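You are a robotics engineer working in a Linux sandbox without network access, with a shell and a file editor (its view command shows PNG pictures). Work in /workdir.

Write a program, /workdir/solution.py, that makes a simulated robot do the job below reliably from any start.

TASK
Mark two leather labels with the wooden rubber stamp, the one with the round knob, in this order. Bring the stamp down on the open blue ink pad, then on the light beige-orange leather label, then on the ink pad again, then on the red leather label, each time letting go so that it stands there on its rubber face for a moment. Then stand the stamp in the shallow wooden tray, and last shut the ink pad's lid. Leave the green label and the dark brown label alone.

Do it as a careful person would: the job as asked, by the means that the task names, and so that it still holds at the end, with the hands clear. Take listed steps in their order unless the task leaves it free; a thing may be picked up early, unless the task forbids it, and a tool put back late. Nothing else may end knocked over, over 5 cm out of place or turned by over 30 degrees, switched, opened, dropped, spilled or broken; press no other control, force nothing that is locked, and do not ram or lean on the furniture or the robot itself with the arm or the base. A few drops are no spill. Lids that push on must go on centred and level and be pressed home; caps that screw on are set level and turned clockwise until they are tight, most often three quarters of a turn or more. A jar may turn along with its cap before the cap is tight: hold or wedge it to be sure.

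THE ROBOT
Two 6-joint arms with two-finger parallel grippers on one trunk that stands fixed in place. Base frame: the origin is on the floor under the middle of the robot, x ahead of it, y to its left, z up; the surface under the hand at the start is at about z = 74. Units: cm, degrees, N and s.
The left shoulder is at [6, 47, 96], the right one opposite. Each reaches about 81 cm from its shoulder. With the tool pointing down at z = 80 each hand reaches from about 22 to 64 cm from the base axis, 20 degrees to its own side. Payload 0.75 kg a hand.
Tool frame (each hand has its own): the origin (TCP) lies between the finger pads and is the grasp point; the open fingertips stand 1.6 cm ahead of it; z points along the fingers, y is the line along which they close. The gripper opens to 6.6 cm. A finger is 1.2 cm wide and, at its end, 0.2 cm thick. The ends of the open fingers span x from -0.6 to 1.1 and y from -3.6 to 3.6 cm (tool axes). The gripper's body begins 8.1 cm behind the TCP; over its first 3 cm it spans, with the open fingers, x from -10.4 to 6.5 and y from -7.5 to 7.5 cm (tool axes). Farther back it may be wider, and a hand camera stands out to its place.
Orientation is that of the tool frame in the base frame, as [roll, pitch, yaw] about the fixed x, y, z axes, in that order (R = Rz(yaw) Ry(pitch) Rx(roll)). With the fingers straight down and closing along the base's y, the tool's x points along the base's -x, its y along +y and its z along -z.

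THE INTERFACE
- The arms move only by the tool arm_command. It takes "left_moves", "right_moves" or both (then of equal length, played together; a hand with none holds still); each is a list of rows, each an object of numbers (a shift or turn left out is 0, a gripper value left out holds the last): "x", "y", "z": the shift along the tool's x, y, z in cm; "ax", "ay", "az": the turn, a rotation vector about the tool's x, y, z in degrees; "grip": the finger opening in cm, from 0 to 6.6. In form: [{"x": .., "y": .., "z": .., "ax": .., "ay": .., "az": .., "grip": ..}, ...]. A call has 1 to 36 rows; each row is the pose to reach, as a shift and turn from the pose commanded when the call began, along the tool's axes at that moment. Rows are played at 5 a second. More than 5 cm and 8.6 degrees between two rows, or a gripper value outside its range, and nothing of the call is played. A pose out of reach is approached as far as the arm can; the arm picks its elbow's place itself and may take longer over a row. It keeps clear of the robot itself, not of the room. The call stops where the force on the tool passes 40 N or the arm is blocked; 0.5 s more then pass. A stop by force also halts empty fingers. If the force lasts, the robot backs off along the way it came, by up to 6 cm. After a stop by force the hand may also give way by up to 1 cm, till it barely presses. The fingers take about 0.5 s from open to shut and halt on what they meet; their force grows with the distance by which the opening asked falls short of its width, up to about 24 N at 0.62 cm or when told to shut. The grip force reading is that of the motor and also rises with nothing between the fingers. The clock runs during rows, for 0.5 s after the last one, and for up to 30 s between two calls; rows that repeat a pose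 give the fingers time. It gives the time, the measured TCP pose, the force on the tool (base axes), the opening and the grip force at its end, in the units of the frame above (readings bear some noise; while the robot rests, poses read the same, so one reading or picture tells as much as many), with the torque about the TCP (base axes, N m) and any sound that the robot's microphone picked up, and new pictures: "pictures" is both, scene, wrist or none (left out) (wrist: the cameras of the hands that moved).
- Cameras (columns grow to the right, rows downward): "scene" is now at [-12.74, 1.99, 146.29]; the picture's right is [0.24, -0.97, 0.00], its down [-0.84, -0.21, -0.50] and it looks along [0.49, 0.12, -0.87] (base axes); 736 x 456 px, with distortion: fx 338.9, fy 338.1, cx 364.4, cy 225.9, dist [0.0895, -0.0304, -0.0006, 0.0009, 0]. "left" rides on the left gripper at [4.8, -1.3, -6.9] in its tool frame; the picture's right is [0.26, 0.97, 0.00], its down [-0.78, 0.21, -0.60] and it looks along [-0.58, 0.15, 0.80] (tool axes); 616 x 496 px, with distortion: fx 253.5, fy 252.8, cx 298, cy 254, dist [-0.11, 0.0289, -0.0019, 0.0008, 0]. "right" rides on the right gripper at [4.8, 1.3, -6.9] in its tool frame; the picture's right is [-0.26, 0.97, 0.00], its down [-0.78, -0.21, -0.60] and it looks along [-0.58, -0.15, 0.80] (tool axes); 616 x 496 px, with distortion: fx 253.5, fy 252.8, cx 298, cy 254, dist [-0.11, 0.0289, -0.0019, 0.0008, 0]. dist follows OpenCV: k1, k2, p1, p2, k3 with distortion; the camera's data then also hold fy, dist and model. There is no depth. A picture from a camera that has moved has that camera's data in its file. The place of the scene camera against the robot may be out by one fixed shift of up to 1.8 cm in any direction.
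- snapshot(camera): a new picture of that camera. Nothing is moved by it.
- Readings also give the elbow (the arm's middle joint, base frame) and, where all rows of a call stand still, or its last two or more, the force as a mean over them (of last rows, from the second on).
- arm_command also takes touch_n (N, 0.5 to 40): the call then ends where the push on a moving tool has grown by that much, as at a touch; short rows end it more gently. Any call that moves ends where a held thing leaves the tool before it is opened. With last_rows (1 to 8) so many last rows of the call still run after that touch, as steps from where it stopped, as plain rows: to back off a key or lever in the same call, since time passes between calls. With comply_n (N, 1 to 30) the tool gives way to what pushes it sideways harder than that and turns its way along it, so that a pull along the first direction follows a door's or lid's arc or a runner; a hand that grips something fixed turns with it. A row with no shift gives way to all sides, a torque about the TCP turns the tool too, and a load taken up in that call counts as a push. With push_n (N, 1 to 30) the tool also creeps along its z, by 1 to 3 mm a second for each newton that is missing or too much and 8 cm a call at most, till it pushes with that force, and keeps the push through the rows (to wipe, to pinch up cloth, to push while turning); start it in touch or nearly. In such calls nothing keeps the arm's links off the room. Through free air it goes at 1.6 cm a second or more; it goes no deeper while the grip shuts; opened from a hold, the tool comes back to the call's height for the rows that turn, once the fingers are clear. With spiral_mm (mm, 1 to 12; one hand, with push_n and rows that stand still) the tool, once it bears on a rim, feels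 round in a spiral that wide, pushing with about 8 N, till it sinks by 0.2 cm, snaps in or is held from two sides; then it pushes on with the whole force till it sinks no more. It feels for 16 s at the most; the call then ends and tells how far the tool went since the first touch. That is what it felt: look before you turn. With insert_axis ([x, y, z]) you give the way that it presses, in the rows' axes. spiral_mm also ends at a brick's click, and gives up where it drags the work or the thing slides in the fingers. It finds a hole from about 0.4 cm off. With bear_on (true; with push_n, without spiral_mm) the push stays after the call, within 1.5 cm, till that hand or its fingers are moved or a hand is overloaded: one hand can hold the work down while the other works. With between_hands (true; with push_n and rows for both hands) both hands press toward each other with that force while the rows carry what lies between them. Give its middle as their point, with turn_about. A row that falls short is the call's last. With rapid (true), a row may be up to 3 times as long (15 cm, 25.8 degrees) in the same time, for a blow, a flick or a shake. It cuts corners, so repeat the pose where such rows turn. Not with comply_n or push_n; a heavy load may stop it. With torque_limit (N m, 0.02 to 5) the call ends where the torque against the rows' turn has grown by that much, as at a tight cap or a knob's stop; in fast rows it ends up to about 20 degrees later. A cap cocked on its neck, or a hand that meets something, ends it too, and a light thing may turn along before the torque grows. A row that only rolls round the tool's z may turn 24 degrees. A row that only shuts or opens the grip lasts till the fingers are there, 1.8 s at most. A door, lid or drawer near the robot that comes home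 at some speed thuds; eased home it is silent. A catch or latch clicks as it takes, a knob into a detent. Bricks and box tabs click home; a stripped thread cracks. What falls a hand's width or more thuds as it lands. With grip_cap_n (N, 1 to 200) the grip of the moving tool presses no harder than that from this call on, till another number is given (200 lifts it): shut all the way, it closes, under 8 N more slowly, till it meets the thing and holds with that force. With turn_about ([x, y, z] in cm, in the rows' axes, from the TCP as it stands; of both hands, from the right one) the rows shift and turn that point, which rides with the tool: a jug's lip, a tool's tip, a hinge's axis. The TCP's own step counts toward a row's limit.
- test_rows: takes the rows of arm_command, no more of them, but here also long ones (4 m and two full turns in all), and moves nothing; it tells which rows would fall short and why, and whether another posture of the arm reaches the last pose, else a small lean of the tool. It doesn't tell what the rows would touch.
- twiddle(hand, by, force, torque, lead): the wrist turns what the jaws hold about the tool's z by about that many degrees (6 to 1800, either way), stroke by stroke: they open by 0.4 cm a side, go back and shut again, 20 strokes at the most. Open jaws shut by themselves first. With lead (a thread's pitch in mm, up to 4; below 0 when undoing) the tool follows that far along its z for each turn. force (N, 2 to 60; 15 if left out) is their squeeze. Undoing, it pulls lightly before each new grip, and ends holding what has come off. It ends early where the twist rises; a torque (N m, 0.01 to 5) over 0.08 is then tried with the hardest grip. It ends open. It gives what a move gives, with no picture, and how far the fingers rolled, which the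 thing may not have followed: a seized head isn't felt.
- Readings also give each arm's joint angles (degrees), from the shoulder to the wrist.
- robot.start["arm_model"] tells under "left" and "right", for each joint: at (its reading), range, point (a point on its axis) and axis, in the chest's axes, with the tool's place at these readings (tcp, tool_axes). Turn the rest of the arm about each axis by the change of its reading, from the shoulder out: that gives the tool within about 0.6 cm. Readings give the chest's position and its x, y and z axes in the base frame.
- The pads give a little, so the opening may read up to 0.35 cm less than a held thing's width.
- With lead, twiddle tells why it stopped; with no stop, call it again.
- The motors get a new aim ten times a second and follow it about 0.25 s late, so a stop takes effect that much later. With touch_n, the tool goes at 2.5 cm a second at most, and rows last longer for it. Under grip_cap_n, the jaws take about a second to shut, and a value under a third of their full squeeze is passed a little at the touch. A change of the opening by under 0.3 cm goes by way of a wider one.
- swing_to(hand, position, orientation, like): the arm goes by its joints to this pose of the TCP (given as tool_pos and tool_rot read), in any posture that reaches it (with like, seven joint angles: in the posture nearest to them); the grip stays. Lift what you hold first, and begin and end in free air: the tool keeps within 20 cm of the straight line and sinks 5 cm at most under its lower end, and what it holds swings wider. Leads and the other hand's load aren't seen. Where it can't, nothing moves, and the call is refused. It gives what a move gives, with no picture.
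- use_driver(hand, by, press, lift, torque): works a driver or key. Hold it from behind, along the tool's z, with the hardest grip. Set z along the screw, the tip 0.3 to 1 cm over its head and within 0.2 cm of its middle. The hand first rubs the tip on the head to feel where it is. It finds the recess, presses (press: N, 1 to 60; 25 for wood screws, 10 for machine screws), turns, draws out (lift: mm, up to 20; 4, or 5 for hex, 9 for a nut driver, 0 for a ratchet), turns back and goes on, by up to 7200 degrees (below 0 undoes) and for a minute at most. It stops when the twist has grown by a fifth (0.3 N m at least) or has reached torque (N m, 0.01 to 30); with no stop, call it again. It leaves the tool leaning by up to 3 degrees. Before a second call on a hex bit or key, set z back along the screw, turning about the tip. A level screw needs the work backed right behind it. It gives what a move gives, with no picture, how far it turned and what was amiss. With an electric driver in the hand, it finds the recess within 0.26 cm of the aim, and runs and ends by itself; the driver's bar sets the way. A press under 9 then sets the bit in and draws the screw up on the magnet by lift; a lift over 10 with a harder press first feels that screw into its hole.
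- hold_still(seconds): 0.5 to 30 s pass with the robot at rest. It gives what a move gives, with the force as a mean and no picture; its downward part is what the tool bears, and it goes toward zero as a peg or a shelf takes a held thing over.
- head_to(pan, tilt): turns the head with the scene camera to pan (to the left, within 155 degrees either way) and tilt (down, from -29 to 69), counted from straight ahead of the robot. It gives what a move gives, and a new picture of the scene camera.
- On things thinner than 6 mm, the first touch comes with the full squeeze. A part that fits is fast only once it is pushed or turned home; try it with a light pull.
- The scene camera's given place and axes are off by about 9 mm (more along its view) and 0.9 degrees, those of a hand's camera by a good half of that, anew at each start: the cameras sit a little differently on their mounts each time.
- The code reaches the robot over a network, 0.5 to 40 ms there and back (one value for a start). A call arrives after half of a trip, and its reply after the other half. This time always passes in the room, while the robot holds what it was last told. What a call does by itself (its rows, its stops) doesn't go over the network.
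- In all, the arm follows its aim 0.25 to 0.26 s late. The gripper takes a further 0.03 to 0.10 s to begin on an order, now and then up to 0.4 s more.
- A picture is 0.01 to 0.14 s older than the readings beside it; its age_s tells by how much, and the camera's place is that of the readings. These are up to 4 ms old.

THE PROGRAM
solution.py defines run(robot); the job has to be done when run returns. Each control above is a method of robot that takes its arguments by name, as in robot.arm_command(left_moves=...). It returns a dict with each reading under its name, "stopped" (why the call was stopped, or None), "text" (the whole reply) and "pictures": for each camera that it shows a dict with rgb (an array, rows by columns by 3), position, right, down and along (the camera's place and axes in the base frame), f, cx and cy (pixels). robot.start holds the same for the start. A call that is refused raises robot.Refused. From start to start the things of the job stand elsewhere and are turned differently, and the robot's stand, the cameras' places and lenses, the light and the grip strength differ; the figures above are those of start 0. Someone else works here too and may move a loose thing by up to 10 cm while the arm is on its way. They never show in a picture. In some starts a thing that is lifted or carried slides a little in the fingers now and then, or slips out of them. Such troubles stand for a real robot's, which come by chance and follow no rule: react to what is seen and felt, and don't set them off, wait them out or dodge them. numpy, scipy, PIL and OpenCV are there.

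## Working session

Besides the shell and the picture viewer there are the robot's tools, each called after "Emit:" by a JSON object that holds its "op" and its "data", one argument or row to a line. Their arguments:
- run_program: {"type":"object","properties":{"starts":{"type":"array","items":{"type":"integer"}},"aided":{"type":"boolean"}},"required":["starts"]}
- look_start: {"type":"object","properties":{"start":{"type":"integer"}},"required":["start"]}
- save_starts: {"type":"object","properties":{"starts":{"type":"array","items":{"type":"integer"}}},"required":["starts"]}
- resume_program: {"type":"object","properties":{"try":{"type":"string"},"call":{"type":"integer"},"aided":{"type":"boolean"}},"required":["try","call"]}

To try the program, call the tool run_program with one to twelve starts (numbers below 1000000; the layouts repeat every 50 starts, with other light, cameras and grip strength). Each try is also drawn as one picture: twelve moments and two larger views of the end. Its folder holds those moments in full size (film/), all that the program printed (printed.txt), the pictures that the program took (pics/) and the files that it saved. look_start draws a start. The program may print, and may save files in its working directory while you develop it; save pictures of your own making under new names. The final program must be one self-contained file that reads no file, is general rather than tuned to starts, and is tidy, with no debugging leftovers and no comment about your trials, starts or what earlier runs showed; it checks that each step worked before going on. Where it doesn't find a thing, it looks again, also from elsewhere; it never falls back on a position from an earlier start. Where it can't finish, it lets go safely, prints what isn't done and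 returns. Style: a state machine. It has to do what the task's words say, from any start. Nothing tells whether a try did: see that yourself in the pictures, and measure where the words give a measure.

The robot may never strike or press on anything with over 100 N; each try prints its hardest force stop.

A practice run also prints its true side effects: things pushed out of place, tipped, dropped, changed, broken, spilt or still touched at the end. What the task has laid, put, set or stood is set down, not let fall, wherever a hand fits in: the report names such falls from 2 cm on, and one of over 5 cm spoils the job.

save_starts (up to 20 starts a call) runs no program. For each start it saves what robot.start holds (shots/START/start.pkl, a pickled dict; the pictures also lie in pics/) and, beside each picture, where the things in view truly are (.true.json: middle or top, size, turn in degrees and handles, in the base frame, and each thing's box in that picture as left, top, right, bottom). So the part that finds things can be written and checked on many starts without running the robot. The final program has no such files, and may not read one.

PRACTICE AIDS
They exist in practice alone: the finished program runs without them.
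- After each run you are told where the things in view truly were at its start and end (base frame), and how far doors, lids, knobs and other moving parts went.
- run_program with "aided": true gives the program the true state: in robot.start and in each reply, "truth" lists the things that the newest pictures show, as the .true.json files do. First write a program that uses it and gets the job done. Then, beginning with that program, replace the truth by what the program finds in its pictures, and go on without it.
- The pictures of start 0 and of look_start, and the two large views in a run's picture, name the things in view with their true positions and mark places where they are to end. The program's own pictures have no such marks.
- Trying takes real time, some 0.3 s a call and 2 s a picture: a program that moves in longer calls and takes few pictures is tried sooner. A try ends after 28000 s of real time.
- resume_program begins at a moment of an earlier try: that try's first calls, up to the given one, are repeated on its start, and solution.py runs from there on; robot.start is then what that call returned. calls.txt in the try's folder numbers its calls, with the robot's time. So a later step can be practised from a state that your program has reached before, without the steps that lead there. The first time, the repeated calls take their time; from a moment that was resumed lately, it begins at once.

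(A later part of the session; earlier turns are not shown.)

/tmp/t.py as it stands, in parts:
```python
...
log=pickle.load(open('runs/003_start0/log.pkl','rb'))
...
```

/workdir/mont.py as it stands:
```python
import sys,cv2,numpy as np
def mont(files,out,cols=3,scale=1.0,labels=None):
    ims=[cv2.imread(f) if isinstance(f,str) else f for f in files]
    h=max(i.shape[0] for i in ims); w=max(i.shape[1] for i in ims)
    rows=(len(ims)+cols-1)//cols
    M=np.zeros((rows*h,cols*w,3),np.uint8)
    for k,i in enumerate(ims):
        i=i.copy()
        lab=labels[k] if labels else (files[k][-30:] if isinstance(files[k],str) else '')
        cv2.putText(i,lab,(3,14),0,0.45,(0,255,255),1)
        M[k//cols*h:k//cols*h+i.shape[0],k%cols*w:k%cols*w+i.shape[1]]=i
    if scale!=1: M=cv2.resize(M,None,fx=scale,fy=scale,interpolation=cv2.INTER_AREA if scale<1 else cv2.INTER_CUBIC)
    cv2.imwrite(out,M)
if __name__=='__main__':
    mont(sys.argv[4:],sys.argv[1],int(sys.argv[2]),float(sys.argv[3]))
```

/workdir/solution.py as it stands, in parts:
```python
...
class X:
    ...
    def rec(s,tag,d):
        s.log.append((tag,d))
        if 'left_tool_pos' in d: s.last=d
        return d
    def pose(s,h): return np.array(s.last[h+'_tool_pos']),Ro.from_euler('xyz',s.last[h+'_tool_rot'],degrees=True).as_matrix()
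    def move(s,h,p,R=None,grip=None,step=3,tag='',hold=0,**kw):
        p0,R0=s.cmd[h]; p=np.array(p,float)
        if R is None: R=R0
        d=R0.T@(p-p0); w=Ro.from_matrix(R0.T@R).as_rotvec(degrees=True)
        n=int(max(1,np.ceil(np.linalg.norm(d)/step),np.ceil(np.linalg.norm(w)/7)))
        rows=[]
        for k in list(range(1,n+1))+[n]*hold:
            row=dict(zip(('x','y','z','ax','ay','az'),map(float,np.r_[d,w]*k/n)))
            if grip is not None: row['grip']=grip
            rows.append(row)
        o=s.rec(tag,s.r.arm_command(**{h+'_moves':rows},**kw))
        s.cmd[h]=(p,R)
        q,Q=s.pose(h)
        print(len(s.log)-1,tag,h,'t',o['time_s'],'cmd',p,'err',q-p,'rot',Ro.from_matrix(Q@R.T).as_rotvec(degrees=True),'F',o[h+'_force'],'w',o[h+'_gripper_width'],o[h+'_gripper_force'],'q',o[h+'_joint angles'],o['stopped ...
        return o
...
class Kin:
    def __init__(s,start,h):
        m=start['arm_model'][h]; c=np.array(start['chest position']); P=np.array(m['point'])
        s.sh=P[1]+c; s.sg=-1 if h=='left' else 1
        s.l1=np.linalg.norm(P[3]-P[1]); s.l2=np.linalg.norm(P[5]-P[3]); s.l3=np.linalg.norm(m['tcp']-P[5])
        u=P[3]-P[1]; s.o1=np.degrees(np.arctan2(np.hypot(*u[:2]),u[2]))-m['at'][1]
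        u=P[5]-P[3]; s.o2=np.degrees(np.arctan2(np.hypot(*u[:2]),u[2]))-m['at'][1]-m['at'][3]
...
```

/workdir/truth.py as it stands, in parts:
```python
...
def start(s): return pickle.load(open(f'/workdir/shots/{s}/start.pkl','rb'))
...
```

```bash
cd /workdir; mkdir -p src; cat > src/10_geometry.py <<'E'
import cv2
import numpy as np
from scipy.spatial.transform import Rotation


# ---------------------------------------------------------------------------
# Geometry. Lengths are in cm, angles in degrees, poses are 4 x 4 matrices.
# ---------------------------------------------------------------------------

UP = np.array([0.0, 0.0, 1.0])


def rot_x(angle):
    c, s = np.cos(np.radians(angle)), np.sin(np.radians(angle))
    return np.array([[1, 0, 0], [0, c, -s], [0, s, c]])


def rot_y(angle):
    c, s = np.cos(np.radians(angle)), np.sin(np.radians(angle))
    return np.array([[c, 0, s], [0, 1, 0], [-s, 0, c]])


def rot_z(angle):
    c, s = np.cos(np.radians(angle)), np.sin(np.radians(angle))
    return np.array([[c, -s, 0], [s, c, 0], [0, 0, 1]])


def from_rotvec(vector):
    return Rotation.from_rotvec(vector, degrees=True).as_matrix()


def to_rotvec(matrix):
    return Rotation.from_matrix(matrix[:3, :3]).as_rotvec(degrees=True)


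def make_pose(position=(0, 0, 0), rotation=None):
    pose = np.eye(4)
    pose[:3, 3] = position
    if rotation is not None:
        pose[:3, :3] = rotation
    return pose


def invert(pose):
    return make_pose(-pose[:3, 3] @ pose[:3, :3], pose[:3, :3].T)


def apply(pose, points):
    return np.asarray(points) @ pose[:3, :3].T + pose[:3, 3]


def shifted(pose, shift):
    return make_pose(shift) @ pose


def turned(pose, rotation, about=None):
    """The pose after a rotation, in base axes, about a point (its origin by default)."""
    about = pose[:3, 3] if about is None else about
    return make_pose(about - rotation @ about, rotation) @ pose


def blend(first, second, share):
    turn = to_rotvec(second[:3, :3] @ first[:3, :3].T)
    return shifted(turned(first, from_rotvec(turn * share)),
                   (second[:3, 3] - first[:3, 3]) * share)


def norm(vector):
    return float(np.linalg.norm(vector))


def wrap(angle, period=360.0):
    return (angle + period / 2) % period - period / 2


def bearing(vector):
    return float(np.degrees(np.arctan2(vector[1], vector[0])))


def lean(vector):
    """The angle between a vector and the vertical."""
    return float(np.degrees(np.arctan2(np.hypot(vector[0], vector[1]), vector[2])))


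def tool_rotation(heading, tilt):
    """Fingers down, tipped by tilt toward heading, with the camera behind them."""
    return rot_z(heading) @ rot_y(180 - tilt)
E
cat > dev/arm1.py <<'E'


class Arm:
    FRICTION = np.array([0.18, 1.05, 0.48, 0.08, 0.3, 0.15])
    def __init__(self, link, side):
        self.link, self.side = link, side
        model = link.start["arm_model"][side]
        points = np.array(model["point"]) + link.start["chest position"]
        self.shoulder = points[1]
        self.upper, self.fore = norm(points[3] - points[1]), norm(points[5] - points[3])
        self.hand = norm(np.subtract(model["tcp"], model["point"][5]))
        sense = np.sign(model["axis"][0][2])
        self.signs = np.array([sense, 1, 1, sense, 1, sense])
        offset = lean(points[3] - points[1]) - model["at"][1]
        self.zero = np.array([0, offset, -offset, 0, 0, 0])
        self.commanded = self.pose
        self.lag = {1: -self.FRICTION + [0, .4, 0, 0, .2, 0], -1: self.FRICTION + [0, .4, 0, 0, .2, 0]}
    @property
    def pose(self):
        r = self.link.last
        return make_pose(r[self.side + "_tool_pos"], Rotation.from_euler("xyz", r[self.side + "_tool_rot"], degrees=True).as_matrix())
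    @property
    def joints(self):
        q = np.delete(self.link.last[self.side + "_joint angles"], 2) * self.signs + self.zero
        p = self.forward(q)[:3, 3]
        J = np.array([self.forward(q + d)[:3, 3] - p for d in np.eye(6) * .01]).T / .01
        return q + J.T @ np.linalg.solve(J @ J.T + 0.01 * np.eye(3), self.pose[:3, 3] - p)
    def forward(self, q):
        upper = rot_z(q[0]) @ rot_y(q[1]); fore = upper @ rot_y(q[2])
        tool = fore @ rot_z(q[3]) @ rot_y(q[4]) @ rot_z(q[5])
        return make_pose(self.shoulder + upper[:, 2] * self.upper + fore[:, 2] * self.fore + tool[:, 2] * self.hand, tool)
    def solve(self, pose):
        wrist = apply(pose, [0, 0, -self.hand]) - self.shoulder
        d = norm(wrist)
        assert d < 60.3, d
        bend = np.degrees(np.arccos((d * d - self.upper ** 2 - self.fore ** 2) / (2 * self.upper * self.fore)))
        rise = lean(wrist) - np.degrees(np.arccos((d * d + self.upper ** 2 - self.fore ** 2) / (2 * self.upper * d)))
        rest = (rot_z(bearing(wrist)) @ rot_y(rise + bend)).T @ pose[:3, :3]
        roll = wrap(bearing(rest[:, 2]), 180)
        rest = rot_z(-roll) @ rest
        pitch = bearing([rest[2, 2], rest[0, 2]])
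        return np.array([bearing(wrist), rise, bend, roll, pitch, bearing((rot_y(-pitch) @ rest)[:, 0])])
    def play(self, poses, grip=None, **kw):
        rows = []; full = []; prev = self.commanded
        for p in poses:
            rel = invert(prev) @ p
            n = int(max(1, np.ceil(norm(rel[:3, 3]) / 4.5), np.ceil(norm(to_rotvec(rel)) / 7.5)))
            full += [blend(prev, p, (k + 1) / n) for k in range(n)]; prev = p
        for i in range(0, len(full), 20):
            rows = []
            for p in full[i:i + 20]:
                rel = invert(self.commanded) @ p
                row = dict(zip(("x", "y", "z", "ax", "ay", "az"), map(float, [*rel[:3, 3], *to_rotvec(rel)])))
                if grip is not None: row["grip"] = grip
                rows.append(row)
            o = self.link.call("arm_command", **{self.side + "_moves": rows}, **kw)
            self.commanded = self.pose if o["stopped"] else p
            if o["stopped"]: print('STOP', o['stopped']); break
        return o
    def follow(self, path, learn=True, **kw):
        q0 = prev = self.joints; poses = []
        for q in path:
            way = np.clip((q - prev) / 0.05, -1, 1); prev = q
            lag = (self.lag[1] * (1 + way) + self.lag[-1] * (1 - way)) / 2
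            poses.append(self.forward(q - lag))
        o = self.play(poses, **kw)
        if learn:
            got = self.joints
            for j in range(6):
                if abs(way[j]) == 1:
                    e = got[j] - q[j]; s = int(way[j])
                    self.lag[s][j] += 0.8 * e; self.lag[-s][j] += 0.3 * e
        return o
    def glide(self, pose, step=2.0, **kw):
        here = self.pose; rel = invert(here) @ pose
        n = int(max(2, np.ceil(norm(rel[:3, 3]) / step), np.ceil(norm(to_rotvec(rel)) / 6)))
        a, b = self.joints, self.solve(pose)
        return self.follow([a + (b - a) * (k + 1) / n for k in range(n)], **kw)
    def relax(self, rows=1, **kw):
        return self.play([self.forward(self.joints - (self.lag[1] + self.lag[-1]) / 2)] * rows, **kw)

import pickle
np.set_printoptions(precision=2,suppress=True,linewidth=200)
class Link:
    def __init__(s, robot): s.robot = robot; s.start = s.last = robot.start; s.log = [('start', {}, robot.start)]
    def call(s, name, **kw):
        o = getattr(s.robot, name)(**kw)
        if 'left_tool_pos' in o: s.last = o
        else: o = {**s.last, **o}
        for l in o['text'].split('\n'):
            if 'sound' in l or 'heard' in l: print('   SOUND', l)
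        s.log.append((name, kw, o)); return o
    def save(s): pickle.dump(s.log, open('log.pkl', 'wb'))
def find(d,name): return [t for t in d['truth'] if t['name']==name and 'centre' in t]
E
cat src/10_geometry.py dev/arm1.py - > solution.py <<'E'
def run(robot):
    L=Link(robot); A={h:Arm(L,h) for h in('left','right')}
    def go(h,p,az,tilt,tag='',**kw):
        a=A[h]
        if az is None: az=bearing(np.array(p)-a.shoulder)
        T=make_pose(p,tool_rotation(az,tilt)); o=a.glide(T,**kw)
        s=find(o,'rubber stamp'); l=find(o,'ink pad lid'); pd=find(o,'ink pad')
        print(len(L.log)-1,tag,h,np.array(p),'err',a.pose[:3,3]-p,to_rotvec(a.pose@invert(T)),'Fz',o[h+'_force'][2],'stamp',s and (np.array(s[0]['handles'][0])-a.pose[:3,3],s[0]['foot_top_z'][0],s[0]['tilt'],s[0]['yaw']),'lid',l and l[0]['now'],pd and pd[0]['centre'])
        return o
    def snap(h): L.call('snapshot',camera=h)
    def grip(h,g,**kw):
        A[h].relax(); o=A[h].play([A[h].commanded]*2,grip=g,**kw); s=find(o,'rubber stamp'); print('grip',o[h+'_gripper_width'],o[h+'_gripper_force'],s and (s[0]['centre'],s[0]['tilt'],s[0]['yaw']))
    W=dict(pictures='wrist')
    try:
        L.call('head_to',pan=0,tilt=50)
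        k=np.array([26.7,-18.3,80.1]); pad=np.array([35.3,-.8,81.4]); be=np.array([42.2,12.1,80.45]); U=UP
        go('right',k+[-3,-4,3],None,50,**W)
        go('right',k+[0,0,0],None,50,**W)
        go('right',k+[0,0,0],25,40,**W)
        go('right',k+[0,0,4],None,10,**W)
        go('right',k,None,10,step=1,**W)
        grip('right',0,**W)
        go('right',k+U*6,None,10,**W)
        go('right',pad+U*5,None,10,**W)
        for z in(2,1,.5,0,-.5,-1,-1.5): go('right',pad+U*z,None,10,step=.5,learn=z>.4,tag='down')
        snap('right')
        grip('right',6.6,**W)
        go('right',pad+U*7,None,10,**W)
        go('right',[30,-15,88],None,20,**W)
        go('left',pad+U*8,None,10,**W)
        s=np.array(find(L.last,'rubber stamp')[0]['handles'][0])
        go('left',s+U*3,None,10,**W)
        go('left',s,None,10,step=1,**W)
        grip('left',0,**W)
        go('left',s+U*10,None,10,**W)
        go('left',be+U*11,None,10,**W)
        go('left',be+U*11,-90,10,**W)
        go('left',be+U*11,-130,10,**W)
        go('left',be+U*11,0,10,**W)
        go('left',be+U*5,None,10,**W)
        for z in(2,1,.5,0,-.5,-1,-1.5): go('left',be+U*z,None,10,step=.5,learn=z>.4,tag='down')
        grip('left',6.6,**W)
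        L.call('hold_still',seconds=2)
        grip('left',0,**W)
        go('left',be+U*5,None,25,**W)
        t=np.array([38,35,80.1])
        go('left',t+U*5,None,10,**W)
        for z in(2,1,.5,0,-.5,-1,-1.5): go('left',t+U*z,None,10,step=.5,learn=z>.4,tag='down')
        grip('left',6.6,**W)
        go('left',t+U*8,None,10,**W)
        go('left',be+U*1,None,0,**W)
        grip('left',0)
        piv=np.array([32.9,2.1,75.2]); n=np.array([-.643,.766,0])
        go('left',piv+n*6+U*12,None,10,**W)
        go('left',piv+n*6+U*7,None,10,**W)
        for a in range(125,40,-8):
            go('left',piv+6*(-n*np.cos(np.radians(a))+U*np.sin(np.radians(a)))+U*1.6,None,10,step=.5,tag='lid%d'%a)
            if a in(93,69,45): snap('right')
        go('left',pad+U*3,None,10,**W)
        snap('right');snap('scene')
    finally: L.save()
E
```

```text
(no output)
```

Emit:
{"op": "run_program", "data": {
  "starts": [1],
  "aided": true
}}

```text
start 1: the program crashed; ended at 100 s after 55 calls; force stops 0; side effects: none; picture: runs/005_start1/film.png
truly, at the start (base frame, cm): rubber stamp middle [26.7, -18.3, 77.9], turned 19.0 degrees; ink pad middle [35.3, -0.8, 74.6], turned 40.0 degrees; leather label middle [42.2, 12.1, 74.2], turned -93.0 degrees; leather label middle [33.8, -15.9, 74.2], turned -75.0 degrees; label tray top [29.6, 18.7, 74.5], turned 16.0 degrees; ink pad lid middle [31.6, 3.6, 78.7], turned to 115.0 degrees (shut 0.0, open 115.0); row counter plus key middle [49.2, 18.3, 76.0], slid to -0.0 (shut 0.0, open 0.2); label tray middle [29.6, 18.7, 74.7], turned 16.0 degrees; row counter clear key middle [49.2, 15.3, 76.0], slid to -0.0 (shut 0.0, open 0.2); leather label middle [40.6, 28.0, 74.2], turned -90.0 degrees; row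 counter middle [51.1, 17.0, 74.9], turned -90.0 degrees; mobile phone middle [53.1, 4.5, 74.4], turned -73.0 degrees; leather label middle [24.6, -2.0, 74.2], turned -90.0 degrees; crochet hook middle [68.1, 17.0, 82.4], turned 136.0 degrees; crochet hook middle [68.6, 20.5, 82.5], turned 9.0 degrees; pale yarn ball middle [59.0, 37.8, 78.0], turned -90.0 degrees
truly, at the end (base frame, cm): rubber stamp middle [26.9, -18.3, 77.9], turned 19.0 degrees; ink pad middle [35.3, -0.8, 74.6], turned 40.0 degrees; leather label middle [42.2, 12.1, 74.2], turned -93.0 degrees; leather label middle [33.8, -15.9, 74.2], turned -75.0 degrees; label tray top [29.6, 18.7, 74.5], turned 16.0 degrees; ink pad lid middle [31.6, 3.6, 78.7], turned to 115.0 degrees (shut 0.0, open 115.0); leather label middle [24.6, -2.0, 74.2], turned -90.0 degrees; care card middle [50.1, -10.0, 74.0], turned -103.0 degrees; mobile phone middle [53.1, 4.5, 74.4], turned -73.0 degrees; row counter clear key middle [49.2, 15.3, 76.0], slid to -0.0 (shut 0.0, open 0.2); label tray middle [29.6, 18.7, 74.7], turned 16.0 degrees; row counter plus key middle [49.2, 18.3, 76.0], slid to -0.0 (shut 0.0, open 0.2); row counter middle [51.1, 17.0, 74.9], turned -90.0 degrees; leather label middle [40.6, 28.0, 74.2], turned -90.0 degrees; crochet hook middle [68.1, 17.0, 82.4], turned 136.0 degrees; hook stand middle [68.6, 14.5, 76.7], turned -90.0 degrees
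truly, parts that move: ink pad lid turns from 0 (shut) to 115 (open) degrees: 115 at the start, 115 to 115 on the way, 115 at the end; row counter plus key slides from 0 (shut) to 2 (open) mm: -0 at the start, -0 to -0 on the way, -0 at the end; row counter clear key slides from 0 (shut) to 2 (open) mm: -0 at the start, -0 to -0 on the way, -0 at the end
n right [35.3 -0.8 83.4] err [-22.43  -6.37  27.64] [114.88  17.99  41.93] Fz -7.0 stamp (array([ 14.03, -11.13, -30.94]), 74.0, 0, 19.0) lid 115.0 [35.3, -0.8, 74.6]
21 down right [35.3 -0.8 82.4] err [  6.46 -19.83  36.21] [124.34 -50.34 -54.14] Fz -9.2 stamp (array([-14.86,   2.33, -38.51]), 74.0, 0, 19.0) lid 115.0 [35.3, -0.8, 74.6]
26 down right [35.3 -0.8 81.9] err [  4.42 -28.97  16.75] [-14.94  -6.41 159.06] Fz -5.5 stamp (array([-12.82,  11.47, -18.55]), 74.0, 0, 19.0) lid 115.0 [35.3, -0.8, 74.6]
31 down right [35.3 -0.8 81.4] err [  3.33 -27.72  16.76] [-15.08   3.03  51.85] Fz -5.6 stamp (array([-11.73,  10.22, -18.06]), 74.0, 0, 19.0) lid 115.0 [35.3, -0.8, 74.6]
36 down right [35.3 -0.8 80.9] err [  6.07 -15.98  22.17] [-15.68 -26.08  83.11] Fz -2.3 stamp (array([-14.47,  -1.52, -22.97]), 74.0, 0, 19.0) lid 115.0 [35.3, -0.8, 74.6]
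40 down right [35.3 -0.8 80.4] err [  3.47 -13.48  22.33] [-18.21 -38.05  98.55] Fz 1.7 stamp (array([-11.87,  -4.02, -22.63]), 74.0, 0, 19.0) lid 115.0 [35.3, -0.8, 74.6]
44 down right [35.3 -0.8 79.9] err [  1.46 -11.75  21.89] [-22.19 -46.11 112.26] Fz -3.5 stamp (array([ -9.86,  -5.75, -21.69]), 74.0, 0, 19.0) lid 115.0 [35.3, -0.8, 74.6]
grip 6.6 0.1 ([26.9, -18.3, 77.9], 0, 19.0)
51  right [35.3 -0.8 88.4] err [ -2.79 -13.4    9.17] [-17.85 -30.23 114.76] Fz -6.6 stamp (array([ -5.61,  -4.1 , -17.47]), 74.0, 0, 19.0) lid 115.0 [35.3, -0.8, 74.6]
54  right [ 30 -15  88] err [ 0.63  2.4  10.03] [-29.53 -36.3  119.99] Fz -2.9 stamp (array([ -3.73,  -5.7 , -17.93]), 74.0, 0, 19.0) lid 115.0 [35.3, -0.8, 74.6]
55  left [35.3 -0.8 89.4] err [ 0.11  0.11 -0.01] [ 0.15 -0.25  0.24] Fz -1.4 stamp (array([ -8.51, -17.61,  -9.29]), 74.0, 0, 19.0) lid 115.0 [35.3, -0.8, 74.6]
Traceback (most recent call last):
  File "solution.py", line 213, in run
    go('left',s+U*3,None,10,**W)
    ~~^^^^^^^^^^^^^^^^^^^^^^^^^^
  File "solution.py", line 187, in go
    T=make_pose(p,tool_rotation(az,tilt)); o=a.glide(T,**kw)
                                             ~~~~~~~^^^^^^^^
  File "solution.py", line 164, in glide
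    a, b = self.joints, self.solve(pose)
                        ~~~~~~~~~~^^^^^^
  File "solution.py", line 122, in solve
    assert d < 60.3, d
           ^^^^^^^^
AssertionError: 65.44903765425333
```

```bash
cd /workdir; cat $(ls -d runs/* | tail -1)/printed.txt | sed 's/  */ /g; s/array//; s/lid 115.0 .35.3, -0.8, 74.6.//' | head -52
```

```text
2 right [ 23.7 -22.3 83.1] err [0.23 0.28 0.48] [ 0.92 -0.43 -0.23] Fz -11.0 stamp (([ 2.77, 3.72, -3.48]), 74.0, 0, 19.0) 
3 right [ 26.7 -18.3 80.1] err [-2.48 -3.28 3.41] [ 1.31 -1.09 0.26] Fz 4.5 stamp (([ 2.48, 3.28, -3.41]), 74.0, 0, 19.0) 
4 right [ 26.7 -18.3 80.1] err [-0.04 -2.84 2.49] [ 1.56 -8.62 14.66] Fz 5.0 stamp (([ 0.24, 2.84, -2.49]), 74.0, 0, 19.0) 
5 right [ 26.7 -18.3 84.1] err [-2.98 4.58 6.79] [ 34.58 -14.95 6.31] Fz -5.3 stamp (([ 3.18, -4.58, -10.79]), 74.0, 0, 19.0) 
6 right [ 26.7 -18.3 80.1] err [-9.73 9.32 9.24] [35.54 19.95 23.52] Fz 2.8 stamp (([ 9.93, -9.32, -9.24]), 74.0, 0, 19.0) 
grip 0.0 23.7 ([26.9, -18.3, 77.9], 0, 19.0)
10 right [ 26.7 -18.3 86.1] err [-14.76 6.21 26.68] [117.27 2.06 44.05] Fz 3.5 stamp (([ 14.96, -6.21, -32.68]), 74.0, 0, 19.0) 
13 right [35.3 -0.8 86.4] err [-24.08 -7.58 23.05] [114.22 14.24 42.22] Fz -0.2 stamp (([ 15.68, -9.92, -29.35]), 74.0, 0, 19.0) 
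17 down right [35.3 -0.8 83.4] err [-22.43 -6.37 27.64] [114.88 17.99 41.93] Fz -7.0 stamp (([ 14.03, -11.13, -30.94]), 74.0, 0, 19.0) 
21 down right [35.3 -0.8 82.4] err [ 6.46 -19.83 36.21] [124.34 -50.34 -54.14] Fz -9.2 stamp (([-14.86, 2.33, -38.51]), 74.0, 0, 19.0) 
26 down right [35.3 -0.8 81.9] err [ 4.42 -28.97 16.75] [-14.94 -6.41 159.06] Fz -5.5 stamp (([-12.82, 11.47, -18.55]), 74.0, 0, 19.0) 
31 down right [35.3 -0.8 81.4] err [ 3.33 -27.72 16.76] [-15.08 3.03 51.85] Fz -5.6 stamp (([-11.73, 10.22, -18.06]), 74.0, 0, 19.0) 
36 down right [35.3 -0.8 80.9] err [ 6.07 -15.98 22.17] [-15.68 -26.08 83.11] Fz -2.3 stamp (([-14.47, -1.52, -22.97]), 74.0, 0, 19.0) 
40 down right [35.3 -0.8 80.4] err [ 3.47 -13.48 22.33] [-18.21 -38.05 98.55] Fz 1.7 stamp (([-11.87, -4.02, -22.63]), 74.0, 0, 19.0) 
44 down right [35.3 -0.8 79.9] err [ 1.46 -11.75 21.89] [-22.19 -46.11 112.26] Fz -3.5 stamp (([ -9.86, -5.75, -21.69]), 74.0, 0, 19.0) 
grip 6.6 0.1 ([26.9, -18.3, 77.9], 0, 19.0)
51 right [35.3 -0.8 88.4] err [ -2.79 -13.4 9.17] [-17.85 -30.23 114.76] Fz -6.6 stamp (([ -5.61, -4.1 , -17.47]), 74.0, 0, 19.0) 
54 right [ 30 -15 88] err [ 0.63 2.4 10.03] [-29.53 -36.3 119.99] Fz -2.9 stamp (([ -3.73, -5.7 , -17.93]), 74.0, 0, 19.0) 
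55 left [35.3 -0.8 89.4] err [ 0.11 0.11 -0.01] [ 0.15 -0.25 0.24] Fz -1.4 stamp (([ -8.51, -17.61, -9.29]), 74.0, 0, 19.0) 
Traceback (most recent call last):
 File "solution.py", line 213, in run
 go('left',s+U*3,None,10,**W)
 ~~^^^^^^^^^^^^^^^^^^^^^^^^^^
 File "solution.py", line 187, in go
 T=make_pose(p,tool_rotation(az,tilt)); o=a.glide(T,**kw)
 ~~~~~~~^^^^^^^^
 File "solution.py", line 164, in glide
 a, b = self.joints, self.solve(pose)
 ~~~~~~~~~~^^^^^^
 File "solution.py", line 122, in solve
 assert d < 60.3, d
 ^^^^^^^^
AssertionError: 65.44903765425333
```

```bash
cd /workdir; python3 -c "
import pickle
L=pickle.load(open('runs/005_start1/log.pkl','rb'))
for i in(2,3,4,5):
    print(i,[l for l in L[i][2]['text'].split('\n') if not l.startswith(('left','chest','head'))])
"; ls runs/005_start1/pics | grep png | head; P=runs/005_start1; python3 mont.py view/a.png 3 1 $P/pics/001_scene.png $P/pics/00[23]_right.png
```

```text
2 ['time_s: 4.4', 'right_tool_pos: [23.93, -22.02, 83.58]', 'right_tool_rot: [179.7, 51.0, -126.1]', 'right_force: [5.0, 6.7, -11.0]', 'right_ft_torque: [-0.18, 0.11, -0.1]', 'right_gripper_width: 6.62', 'right_gripper_force: 0.1', 'right_joint angles: [54.5, 4.9, 0.0, 162.1, 0.3, -37.9, 0.1]', 'right_elbow: [11.15, -40.28, 125.51]', "right joints allow a turn about the tool's z of: [70.0, -10.0]"]
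3 ['time_s: 5.2', 'right_tool_pos: [24.22, -21.58, 83.51]', 'right_tool_rot: [-179.8, 51.7, -125.4]', 'right_force: [-5.7, -6.0, 4.5]', 'right_ft_torque: [0.19, -0.12, -0.04]', 'right_gripper_width: 6.62', 'right_gripper_force: 0.1', 'right_joint angles: [54.4, 6.1, 0.0, 161.4, 0.1, -39.2, -0.2]', 'right_elbow: [11.17, -39.59, 125.07]', "right hand out of reach, approached as far as the arm can: row 1 (row 1: the arm would meet the robot's body; short by 1.5 cm and 1.0 degrees)", "right joints allow a turn about the tool's z of: [70.0, 0.0]"]
4 ['time_s: 6.5', 'right_tool_pos: [26.66, -21.14, 82.59]', 'right_tool_rot: [-175.1, 48.0, -136.9]', 'right_force: [-2.5, -9.3, 5.0]', 'right_ft_torque: [0.21, -0.34, 0.02]', 'right_gripper_width: 6.62', 'right_gripper_force: 0.1', 'right_joint angles: [62.9, 9.0, 0.0, 154.5, 36.2, -34.0, -17.4]', 'right_elbow: [10.81, -37.53, 124.72]', "right hand out of reach, approached as far as the arm can: row 4 (row 4: the arm would meet the robot's body; short by 1.1 cm and 6.0 degrees)", "right joints allow a turn about the tool's z of: [0.0, -20.0]"]
5 ['time_s: 8.4', 'right_tool_pos: [23.72, -13.72, 90.89]', 'right_tool_rot: [171.8, 47.0, -123.4]', 'right_force: [2.1, -1.2, -5.3]', 'right_ft_torque: [0.27, 0.11, 0.17]', 'right_gripper_width: 6.62', 'right_gripper_force: 0.1', 'right_joint angles: [58.2, -6.0, 0.0, 143.4, -57.4, -8.3, 58.2]', 'right_elbow: [7.7, -44.52, 126.64]', "right hand out of reach, approached as far as the arm can: row 5 (row 5: the arm can't take that pose from this posture; short by 0.4 cm and 2.0 degrees)", "right joints allow a turn about the tool's z of: [120.0, -240.0]"]
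000_left.png
000_right.png
000_scene.png
001_scene.png
002_right.png
003_right.png
004_right.png
006_right.png
007_right.png
010_right.png
```

View /workdir/view/a.png

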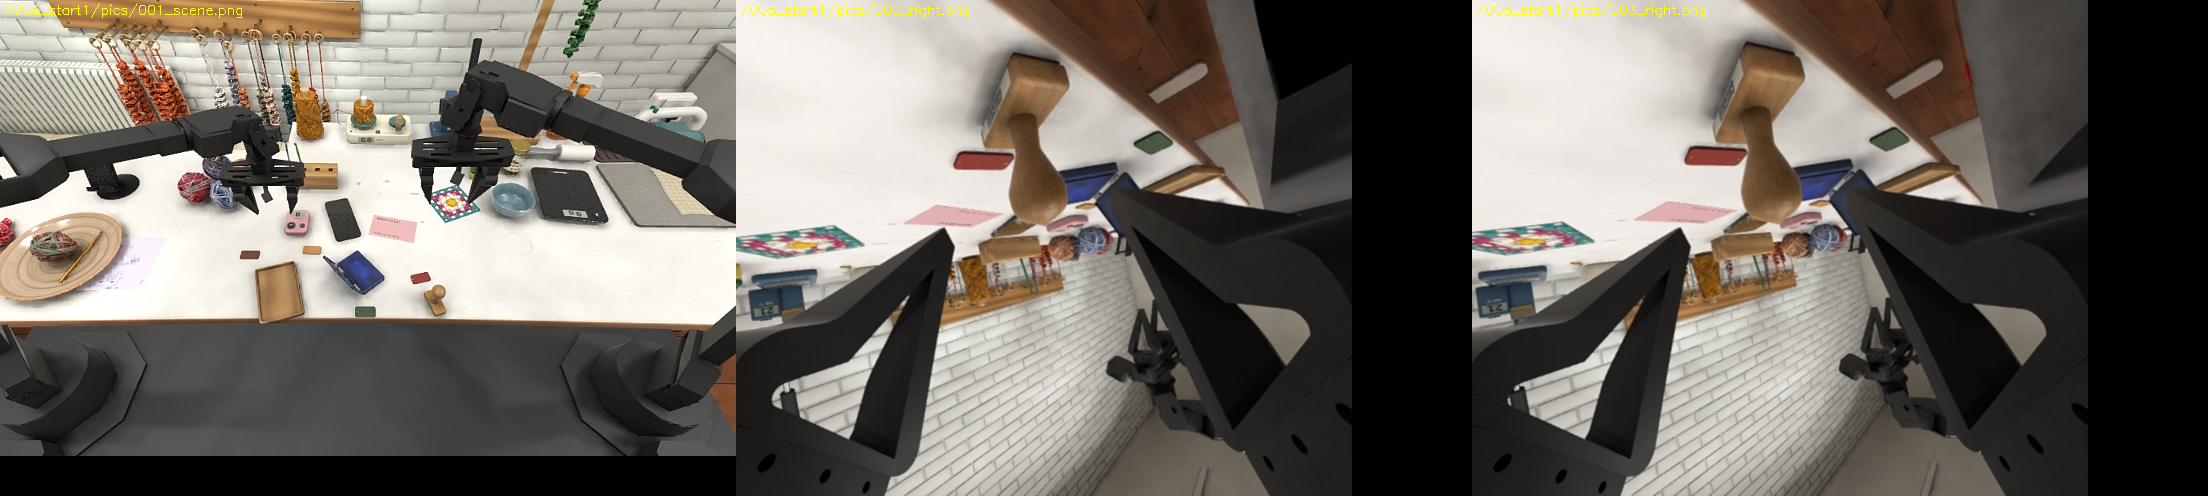

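```bash
cd /workdir; cat src/10_geometry.py dev/arm1.py - > solution.py <<'E'
def run(robot):
    L=Link(robot); A={h:Arm(L,h) for h in('left','right')}
    def test(h,poses):
        rows=[]
        for p in poses:
            rel=invert(A[h].commanded)@p
            rows.append(dict(zip(("x","y","z","ax","ay","az"),map(float,[*rel[:3,3],*to_rotvec(rel)]))))
        return robot.test_rows(**{h+'_moves':rows})
    h='right'
    A[h].glide(make_pose([38,-20,92],tool_rotation(40,0)))
    o=test(h,[make_pose([38,-20,82],tool_rotation(40,0))]); print({k:v for k,v in o.items() if k!='truth'})
    import re
    first=True
    for az,t in((0,0),(45,0),(90,0),(135,0),(170,0),(-90,0),(0,20),(50,20),(50,40),(50,60)):
        out=[]
        for z in(66,70,74,76,78,80,82,84,86,88):
            xs=np.arange(42,9,-1.)
            o=test(h,[make_pose([x,-15,z],tool_rotation(az,t)) for x in xs])
            m=re.search(r'row (\d+)[^;]*body; short by ([\d.]+)',o['text'])
            if first: print({k:v for k,v in o.items() if k!='truth'}); first=False
            out.append((z,round(float(xs[int(m[1])-1]+float(m[2])),1)) if m else (z,o['text'][-70:]))
        print(az,t,out)
E
```

```text
(no output)
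```

Emit:
{"op": "run_program", "data": {
  "starts": [1],
  "aided": true
}}

```text
start 1: the program ran to its end; ended at 5 s after 102 calls; force stops 0; side effects: none; picture: runs/006_start1/film.png
truly, at the start (base frame, cm): rubber stamp middle [26.7, -18.3, 77.9], turned 19.0 degrees; ink pad middle [35.3, -0.8, 74.6], turned 40.0 degrees; leather label middle [42.2, 12.1, 74.2], turned -93.0 degrees; leather label middle [33.8, -15.9, 74.2], turned -75.0 degrees; label tray top [29.6, 18.7, 74.5], turned 16.0 degrees; ink pad lid middle [31.6, 3.6, 78.7], turned to 115.0 degrees (shut 0.0, open 115.0); row counter plus key middle [49.2, 18.3, 76.0], slid to -0.0 (shut 0.0, open 0.2); label tray middle [29.6, 18.7, 74.7], turned 16.0 degrees; row counter clear key middle [49.2, 15.3, 76.0], slid to -0.0 (shut 0.0, open 0.2); leather label middle [40.6, 28.0, 74.2], turned -90.0 degrees; row counter middle [51.1, 17.0, 74.9], turned -90.0 degrees; mobile phone middle [53.1, 4.5, 74.4], turned -73.0 degrees; leather label middle [24.6, -2.0, 74.2], turned -90.0 degrees; crochet hook middle [68.1, 17.0, 82.4], turned 136.0 degrees; crochet hook middle [68.6, 20.5, 82.5], turned 9.0 degrees; pale yarn ball middle [59.0, 37.8, 78.0], turned -90.0 degrees
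truly, at the end (base frame, cm): rubber stamp middle [26.7, -18.3, 77.9], turned 19.0 degrees; ink pad middle [35.3, -0.8, 74.6], turned 40.0 degrees; leather label middle [42.2, 12.1, 74.2], turned -93.0 degrees; leather label middle [33.8, -15.9, 74.2], turned -75.0 degrees; label tray top [29.6, 18.7, 74.5], turned 16.0 degrees; ink pad lid middle [31.6, 3.6, 78.7], turned to 115.0 degrees (shut 0.0, open 115.0); row counter plus key middle [49.2, 18.3, 76.0], slid to -0.0 (shut 0.0, open 0.2); label tray middle [29.6, 18.7, 74.7], turned 16.0 degrees; row counter clear key middle [49.2, 15.3, 76.0], slid to -0.0 (shut 0.0, open 0.2); care card middle [50.1, -10.0, 74.0], turned -103.0 degrees; leather label middle [40.6, 28.0, 74.2], turned -90.0 degrees; row counter middle [51.1, 17.0, 74.9], turned -90.0 degrees; leather label middle [24.6, -2.0, 74.2], turned -90.0 degrees; granny square middle [60.0, -28.0, 74.3], its own corners [[52.1, -25.0, 74.3], [57.0, -35.9, 74.3], [67.9, -31.1, 74.3], [63.0, -20.1, 74.3]], 100% lying open; mobile phone middle [53.1, 4.5, 74.4], turned -73.0 degrees; crochet hook middle [68.1, 17.0, 82.4], turned 136.0 degrees
truly, parts that move: ink pad lid turns from 0 (shut) to 115 (open) degrees: 115 at the start, 115 to 115 on the way, 115 at the end; row counter plus key slides from 0 (shut) to 2 (open) mm: -0 at the start, -0 to -0 on the way, -0 at the end; row counter clear key slides from 0 (shut) to 2 (open) mm: -0 at the start, -0 to -0 on the way, -0 at the end
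 (78, 23.5), (80, 23.0), (82, 22.1), (84, 21.3), (86, 'every row is in reach'), (88, 'every row is in reach')]
135 0 [(66, 26.9), (70, 26.9), (74, 24.1), (76, 23.6), (78, 23.5), (80, 22.8), (82, 21.5), (84, 20.4), (86, 'every row is in reach'), (88, 'every row is in reach')]
170 0 [(66, 29.0), (70, 29.0), (74, 21.5), (76, 21.2), (78, 21.1), (80, 20.4), (82, 19.5), (84, 18.5), (86, 'every row is in reach'), (88, 'every row is in reach')]
-90 0 [(66, 20.5), (70, 25.0), (74, 25.1), (76, 23.6), (78, 23.5), (80, 23.0), (82, 22.1), (84, 21.2), (86, 'every row is in reach'), (88, 'every row is in reach')]
0 20 [(66, 27.1), (70, 26.2), (74, 26.5), (76, 26.5), (78, 25.5), (80, 21.0), (82, 19.5), (84, 18.2), (86, 'every row is in reach'), (88, 'every row is in reach')]
50 20 [(66, 24.0), (70, 26.4), (74, 26.4), (76, 25.9), (78, 24.9), (80, 24.1), (82, 22.4), (84, 20.9), (86, 'every row is in reach'), (88, 'every row is in reach')]
50 40 [(66, 'cm and 12.0 degrees; no clear posture reaches the last pose from here)'), (70, 'cm and 10.0 degrees; no clear posture reaches the last pose from here)'), (74, ' cm and 9.0 degrees; no clear posture reaches the last pose from here)'), (76, ' cm and 7.0 degrees; no clear posture reaches the last pose from here)'), (78, ' cm and 7.0 degrees; no clear posture reaches the last pose from here)'), (80, ' cm and 5.0 degrees; no clear posture reaches the last pose from here)'), (82, ' cm and 2.0 degrees; no clear posture reaches the last pose from here)'), (84, ' cm and 1.0 degrees; no clear posture reaches the last pose from here)'), (86, ' cm and 0.0 degrees; another posture of the arm reaches the last pose)'), (88, 'every row is in reach')]
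50 60 [(66, 'cm and 30.0 degrees; no clear posture reaches the last pose from here)'), (70, 'cm and 27.0 degrees; no clear posture reaches the last pose from here)'), (74, 'cm and 26.0 degrees; no clear posture reaches the last pose from here)'), (76, 'cm and 26.0 degrees; no clear posture reaches the last pose from here)'), (78, 'cm and 25.0 degrees; no clear posture reaches the last pose from here)'), (80, 'cm and 24.0 degrees; no clear posture reaches the last pose from here)'), (82, 'cm and 22.0 degrees; no clear posture reaches the last pose from here)'), (84, 'cm and 21.0 degrees; no clear posture reaches the last pose from here)'), (86, 'cm and 18.0 degrees; another posture of the arm reaches the last pose)'), (88, 'cm and 17.0 degrees; another posture of the arm reaches the last pose)')]
```

```bash
cd /workdir; head -5 runs/006_start1/printed.txt | cut -c1-700
```

```text
{'stopped': None, 'text': 'every row is in reach', 'every row is in reach': '', 'pictures': {}}
{'stopped': None, 'text': "right hand would fall short: row 23, 24, 25, 26, 27, 28, 29, 30, 31, 32, 33 (row 23: the arm would meet the robot's body; short by 0.4 cm and 0.0 degrees; no clear posture reaches the last pose from here)", 'right hand would fall short': "row 23, 24, 25, 26, 27, 28, 29, 30, 31, 32, 33 (row 23: the arm would meet the robot's body; short by 0.4 cm and 0.0 degrees; no clear posture reaches the last pose from here)", 'pictures': {}}
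0 0 [(66, 20.4), (70, 24.0), (74, 24.0), (76, 22.9), (78, 20.3), (80, 19.4), (82, 18.9), (84, 18.5), (86, 'every row is in reach'), (88, 'every row is in reach')]
45 0 [(66, 20.4), (70, 23.9), (74, 24.0), (76, 23.6), (78, 23.6), (80, 22.6), (82, 21.6), (84, 20.8), (86, 'every row is in reach'), (88, 'every row is in reach')]
90 0 [(66, 20.4), (70, 25.0), (74, 25.1), (76, 23.6), (78, 23.5), (80, 23.0), (82, 22.1), (84, 21.3), (86, 'every row is in reach'), (88, 'every row is in reach')]
```

```bash
cd /workdir; python3 - <<'E'
s=open('dev/arm1.py').read()
s=s.replace('''            self.commanded = self.pose if o["stopped"] else p
            if o["stopped"]: print('STOP', o['stopped']); break''','''            bad = o["stopped"] or [l for l in o['text'].split('\\n') if 'out of reach' in l]
            self.commanded = self.pose if bad else p
            if bad: print('STOP', bad); break''')
s=s.replace("e = got[j] - q[j];","e = np.clip(got[j] - q[j],-.6,.6);")
open('dev/arm1.py','w').write(s)
r=open('runs/005_start1/solution.py').read()
r=r[r.index('def run(robot)'):]
r=r.replace("""        go('right',k+[-3,-4,3],None,50,**W)
        go('right',k+[0,0,0],None,50,**W)
        go('right',k+[0,0,0],25,40,**W)
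""","""        go('right',k+[0,0,4],None,30,**W)
""")
open('solution.py','w').write(open('src/10_geometry.py').read()+s+r)
E
```

```text
(no output)
```

Emit:
{"op": "run_program", "data": {
  "starts": [1],
  "aided": true
}}

```text
start 1: the program ran to its end; ended at 102 s after 78 calls; force stops 0; side effects: none; picture: runs/007_start1/film.png
truly, at the start (base frame, cm): rubber stamp middle [26.7, -18.3, 77.9], turned 19.0 degrees; ink pad middle [35.3, -0.8, 74.6], turned 40.0 degrees; leather label middle [42.2, 12.1, 74.2], turned -93.0 degrees; leather label middle [33.8, -15.9, 74.2], turned -75.0 degrees; label tray top [29.6, 18.7, 74.5], turned 16.0 degrees; ink pad lid middle [31.6, 3.6, 78.7], turned to 115.0 degrees (shut 0.0, open 115.0); row counter plus key middle [49.2, 18.3, 76.0], slid to -0.0 (shut 0.0, open 0.2); label tray middle [29.6, 18.7, 74.7], turned 16.0 degrees; row counter clear key middle [49.2, 15.3, 76.0], slid to -0.0 (shut 0.0, open 0.2); leather label middle [40.6, 28.0, 74.2], turned -90.0 degrees; row counter middle [51.1, 17.0, 74.9], turned -90.0 degrees; mobile phone middle [53.1, 4.5, 74.4], turned -73.0 degrees; leather label middle [24.6, -2.0, 74.2], turned -90.0 degrees; crochet hook middle [68.1, 17.0, 82.4], turned 136.0 degrees; crochet hook middle [68.6, 20.5, 82.5], turned 9.0 degrees; pale yarn ball middle [59.0, 37.8, 78.0], turned -90.0 degrees
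truly, at the end (base frame, cm): rubber stamp middle [38.4, 34.5, 77.9], turned 60.0 degrees; ink pad middle [36.5, -2.2, 74.6], turned 40.0 degrees; leather label middle [42.2, 12.1, 74.2], turned -93.0 degrees; leather label middle [33.8, -15.9, 74.2], turned -75.0 degrees; label tray top [29.6, 18.7, 74.5], turned 16.0 degrees; ink pad lid middle [36.6, -2.4, 75.5], turned to -0.0 degrees (shut 0.0, open 115.0); leather label middle [24.6, -2.0, 74.2], turned -90.0 degrees; care card middle [50.1, -10.0, 74.0], turned -103.0 degrees; mobile phone middle [53.1, 4.5, 74.4], turned -73.0 degrees; label tray middle [29.6, 18.7, 74.7], turned 16.0 degrees; row counter clear key middle [49.2, 15.3, 76.0], slid to -0.0 (shut 0.0, open 0.2); row counter plus key middle [49.2, 18.3, 76.0], slid to -0.0 (shut 0.0, open 0.2); row counter middle [51.1, 17.0, 74.9], turned -90.0 degrees; leather label middle [40.6, 28.0, 74.2], turned -90.0 degrees; granny square middle [60.0, -28.0, 74.3], its own corners [[52.1, -25.0, 74.3], [57.0, -35.9, 74.3], [67.9, -31.1, 74.3], [63.0, -20.1, 74.3]], 100% lying open; crochet hook middle [68.1, 17.0, 82.4], turned 136.0 degrees
truly, parts that move: ink pad lid turns from 0 (shut) to 115 (open) degrees: 115 at the start, -0 to 115 on the way, -0 at the end; row counter plus key slides from 0 (shut) to 2 (open) mm: -0 at the start, -0 to -0 on the way, -0 at the end; row counter clear key slides from 0 (shut) to 2 (open) mm: -0 at the start, -0 to -0 on the way, -0 at the end
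 [42.2  12.1  81.45] err [0.02 0.17 0.02] [ 0.43 -0.13  0.24] Fz 1.8 stamp (array([-3.82, 22.23, -1.37]), 74.0, 0, 60.0) lid 115.0 [35.3, -0.8, 74.6]
grip 0.0 23.8 ([38.4, 34.5, 77.9], 0, 60.0)
60  left [29.04  6.7  87.2 ] err [ 0.17  0.14 -0.51] [ 0.9  -0.17  0.03] Fz -2.8 stamp (array([ 9.19, 27.66, -6.59]), 74.0, 0, 60.0) lid 115.0 [35.3, -0.8, 74.6]
61  left [29.04  6.7  82.2 ] err [ 0.06  0.11 -0.05] [ 0.15 -0.26  0.18] Fz 5.7 stamp (array([ 9.3 , 27.69, -2.05]), 74.0, 0, 60.0) lid 115.0 [35.3, -0.8, 74.6]
62 lid125 left [30.69  4.74 81.71] err [ 0.   -0.06  0.1 ] [ 0.27 -0.07 -0.07] Fz 4.0 stamp (array([ 7.71, 29.82, -1.71]), 74.0, 0, 60.0) lid 115.0 [36.4, -2.2, 74.6]
63 lid117 left [31.15  4.19 82.15] err [-0.08 -0.05 -0.04] [ 0.1  -0.17 -0.11] Fz 1.2 stamp (array([ 7.33, 30.36, -2.01]), 74.0, 0, 60.0) lid 110.7 [36.5, -2.2, 74.6]
64 lid109 left [31.64  3.6  82.47] err [-0.04 -0.02 -0.09] [-0.15  0.25  0.06] Fz 1.2 stamp (array([ 6.8 , 30.92, -2.28]), 74.0, 0, 60.0) lid 105.1 [36.5, -2.2, 74.6]
65 lid101 left [32.16  2.98 82.69] err [0.24 0.14 0.1 ] [ 0.23 -0.78  0.21] Fz 0.0 stamp (array([ 6.  , 31.38, -2.69]), 74.0, 0, 60.0) lid 99.2 [36.5, -2.2, 74.6]
66 lid93 left [32.7   2.34 82.79] err [-0.04 -0.   -0.02] [ 0.   -0.   -0.08] Fz 1.7 stamp (array([ 5.74, 32.16, -2.67]), 74.0, 0, 60.0) lid 93.7 [36.5, -2.2, 74.6]
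68 lid85 left [33.24  1.7  82.78] err [0.1  0.02 0.01] [ 0.12 -0.39 -0.06] Fz 2.1 stamp (array([ 5.06, 32.78, -2.69]), 74.0, 0, 60.0) lid 87.4 [36.5, -2.2, 74.6]
69 lid77 left [33.77  1.07 82.65] err [0.04 0.01 0.07] [-0.09 -0.05  0.24] Fz 0.8 stamp (array([ 4.59, 33.42, -2.62]), 74.0, 0, 60.0) lid 81.8 [36.5, -2.2, 74.6]
70 lid69 left [34.28  0.45 82.4 ] err [-0.02  0.04 -0.13] [0.03 0.14 0.09] Fz 1.6 stamp (array([ 4.14, 34.01, -2.17]), 74.0, 0, 60.0) lid 74.1 [36.5, -2.2, 74.6]
72 lid61 left [34.77 -0.13 82.05] err [ 0.07  0.09 -0.08] [ 0.03  0.14 -0.03] Fz 1.1 stamp (array([ 3.56, 34.54, -1.87]), 74.0, 0, 60.0) lid 65.9 [36.5, -2.2, 74.6]
73 lid53 left [35.22 -0.67 81.59] err [ 0.02 -0.01  0.02] [0.03 0.14 0.16] Fz 2.1 stamp (array([ 3.16, 35.18, -1.51]), 74.0, 0, 60.0) lid 57.6 [36.5, -2.2, 74.6]
74 lid45 left [35.63 -1.15 81.04] err [-0.02  0.06  0.01] [ 0.05 -0.08  0.  ] Fz 1.7 stamp (array([ 2.79, 35.59, -0.95]), 74.0, 0, 60.0) lid 46.9 [36.5, -2.2, 74.6]
   SOUND heard: thud
76  left [35.3 -0.8 84.4] err [-0.04 -0.04 -0.47] [0.15 0.32 0.05] Fz -6.9 stamp (array([ 3.14, 35.34, -3.83]), 74.0, 0, 60.0) lid -0.0 [36.5, -2.2, 74.6]
```

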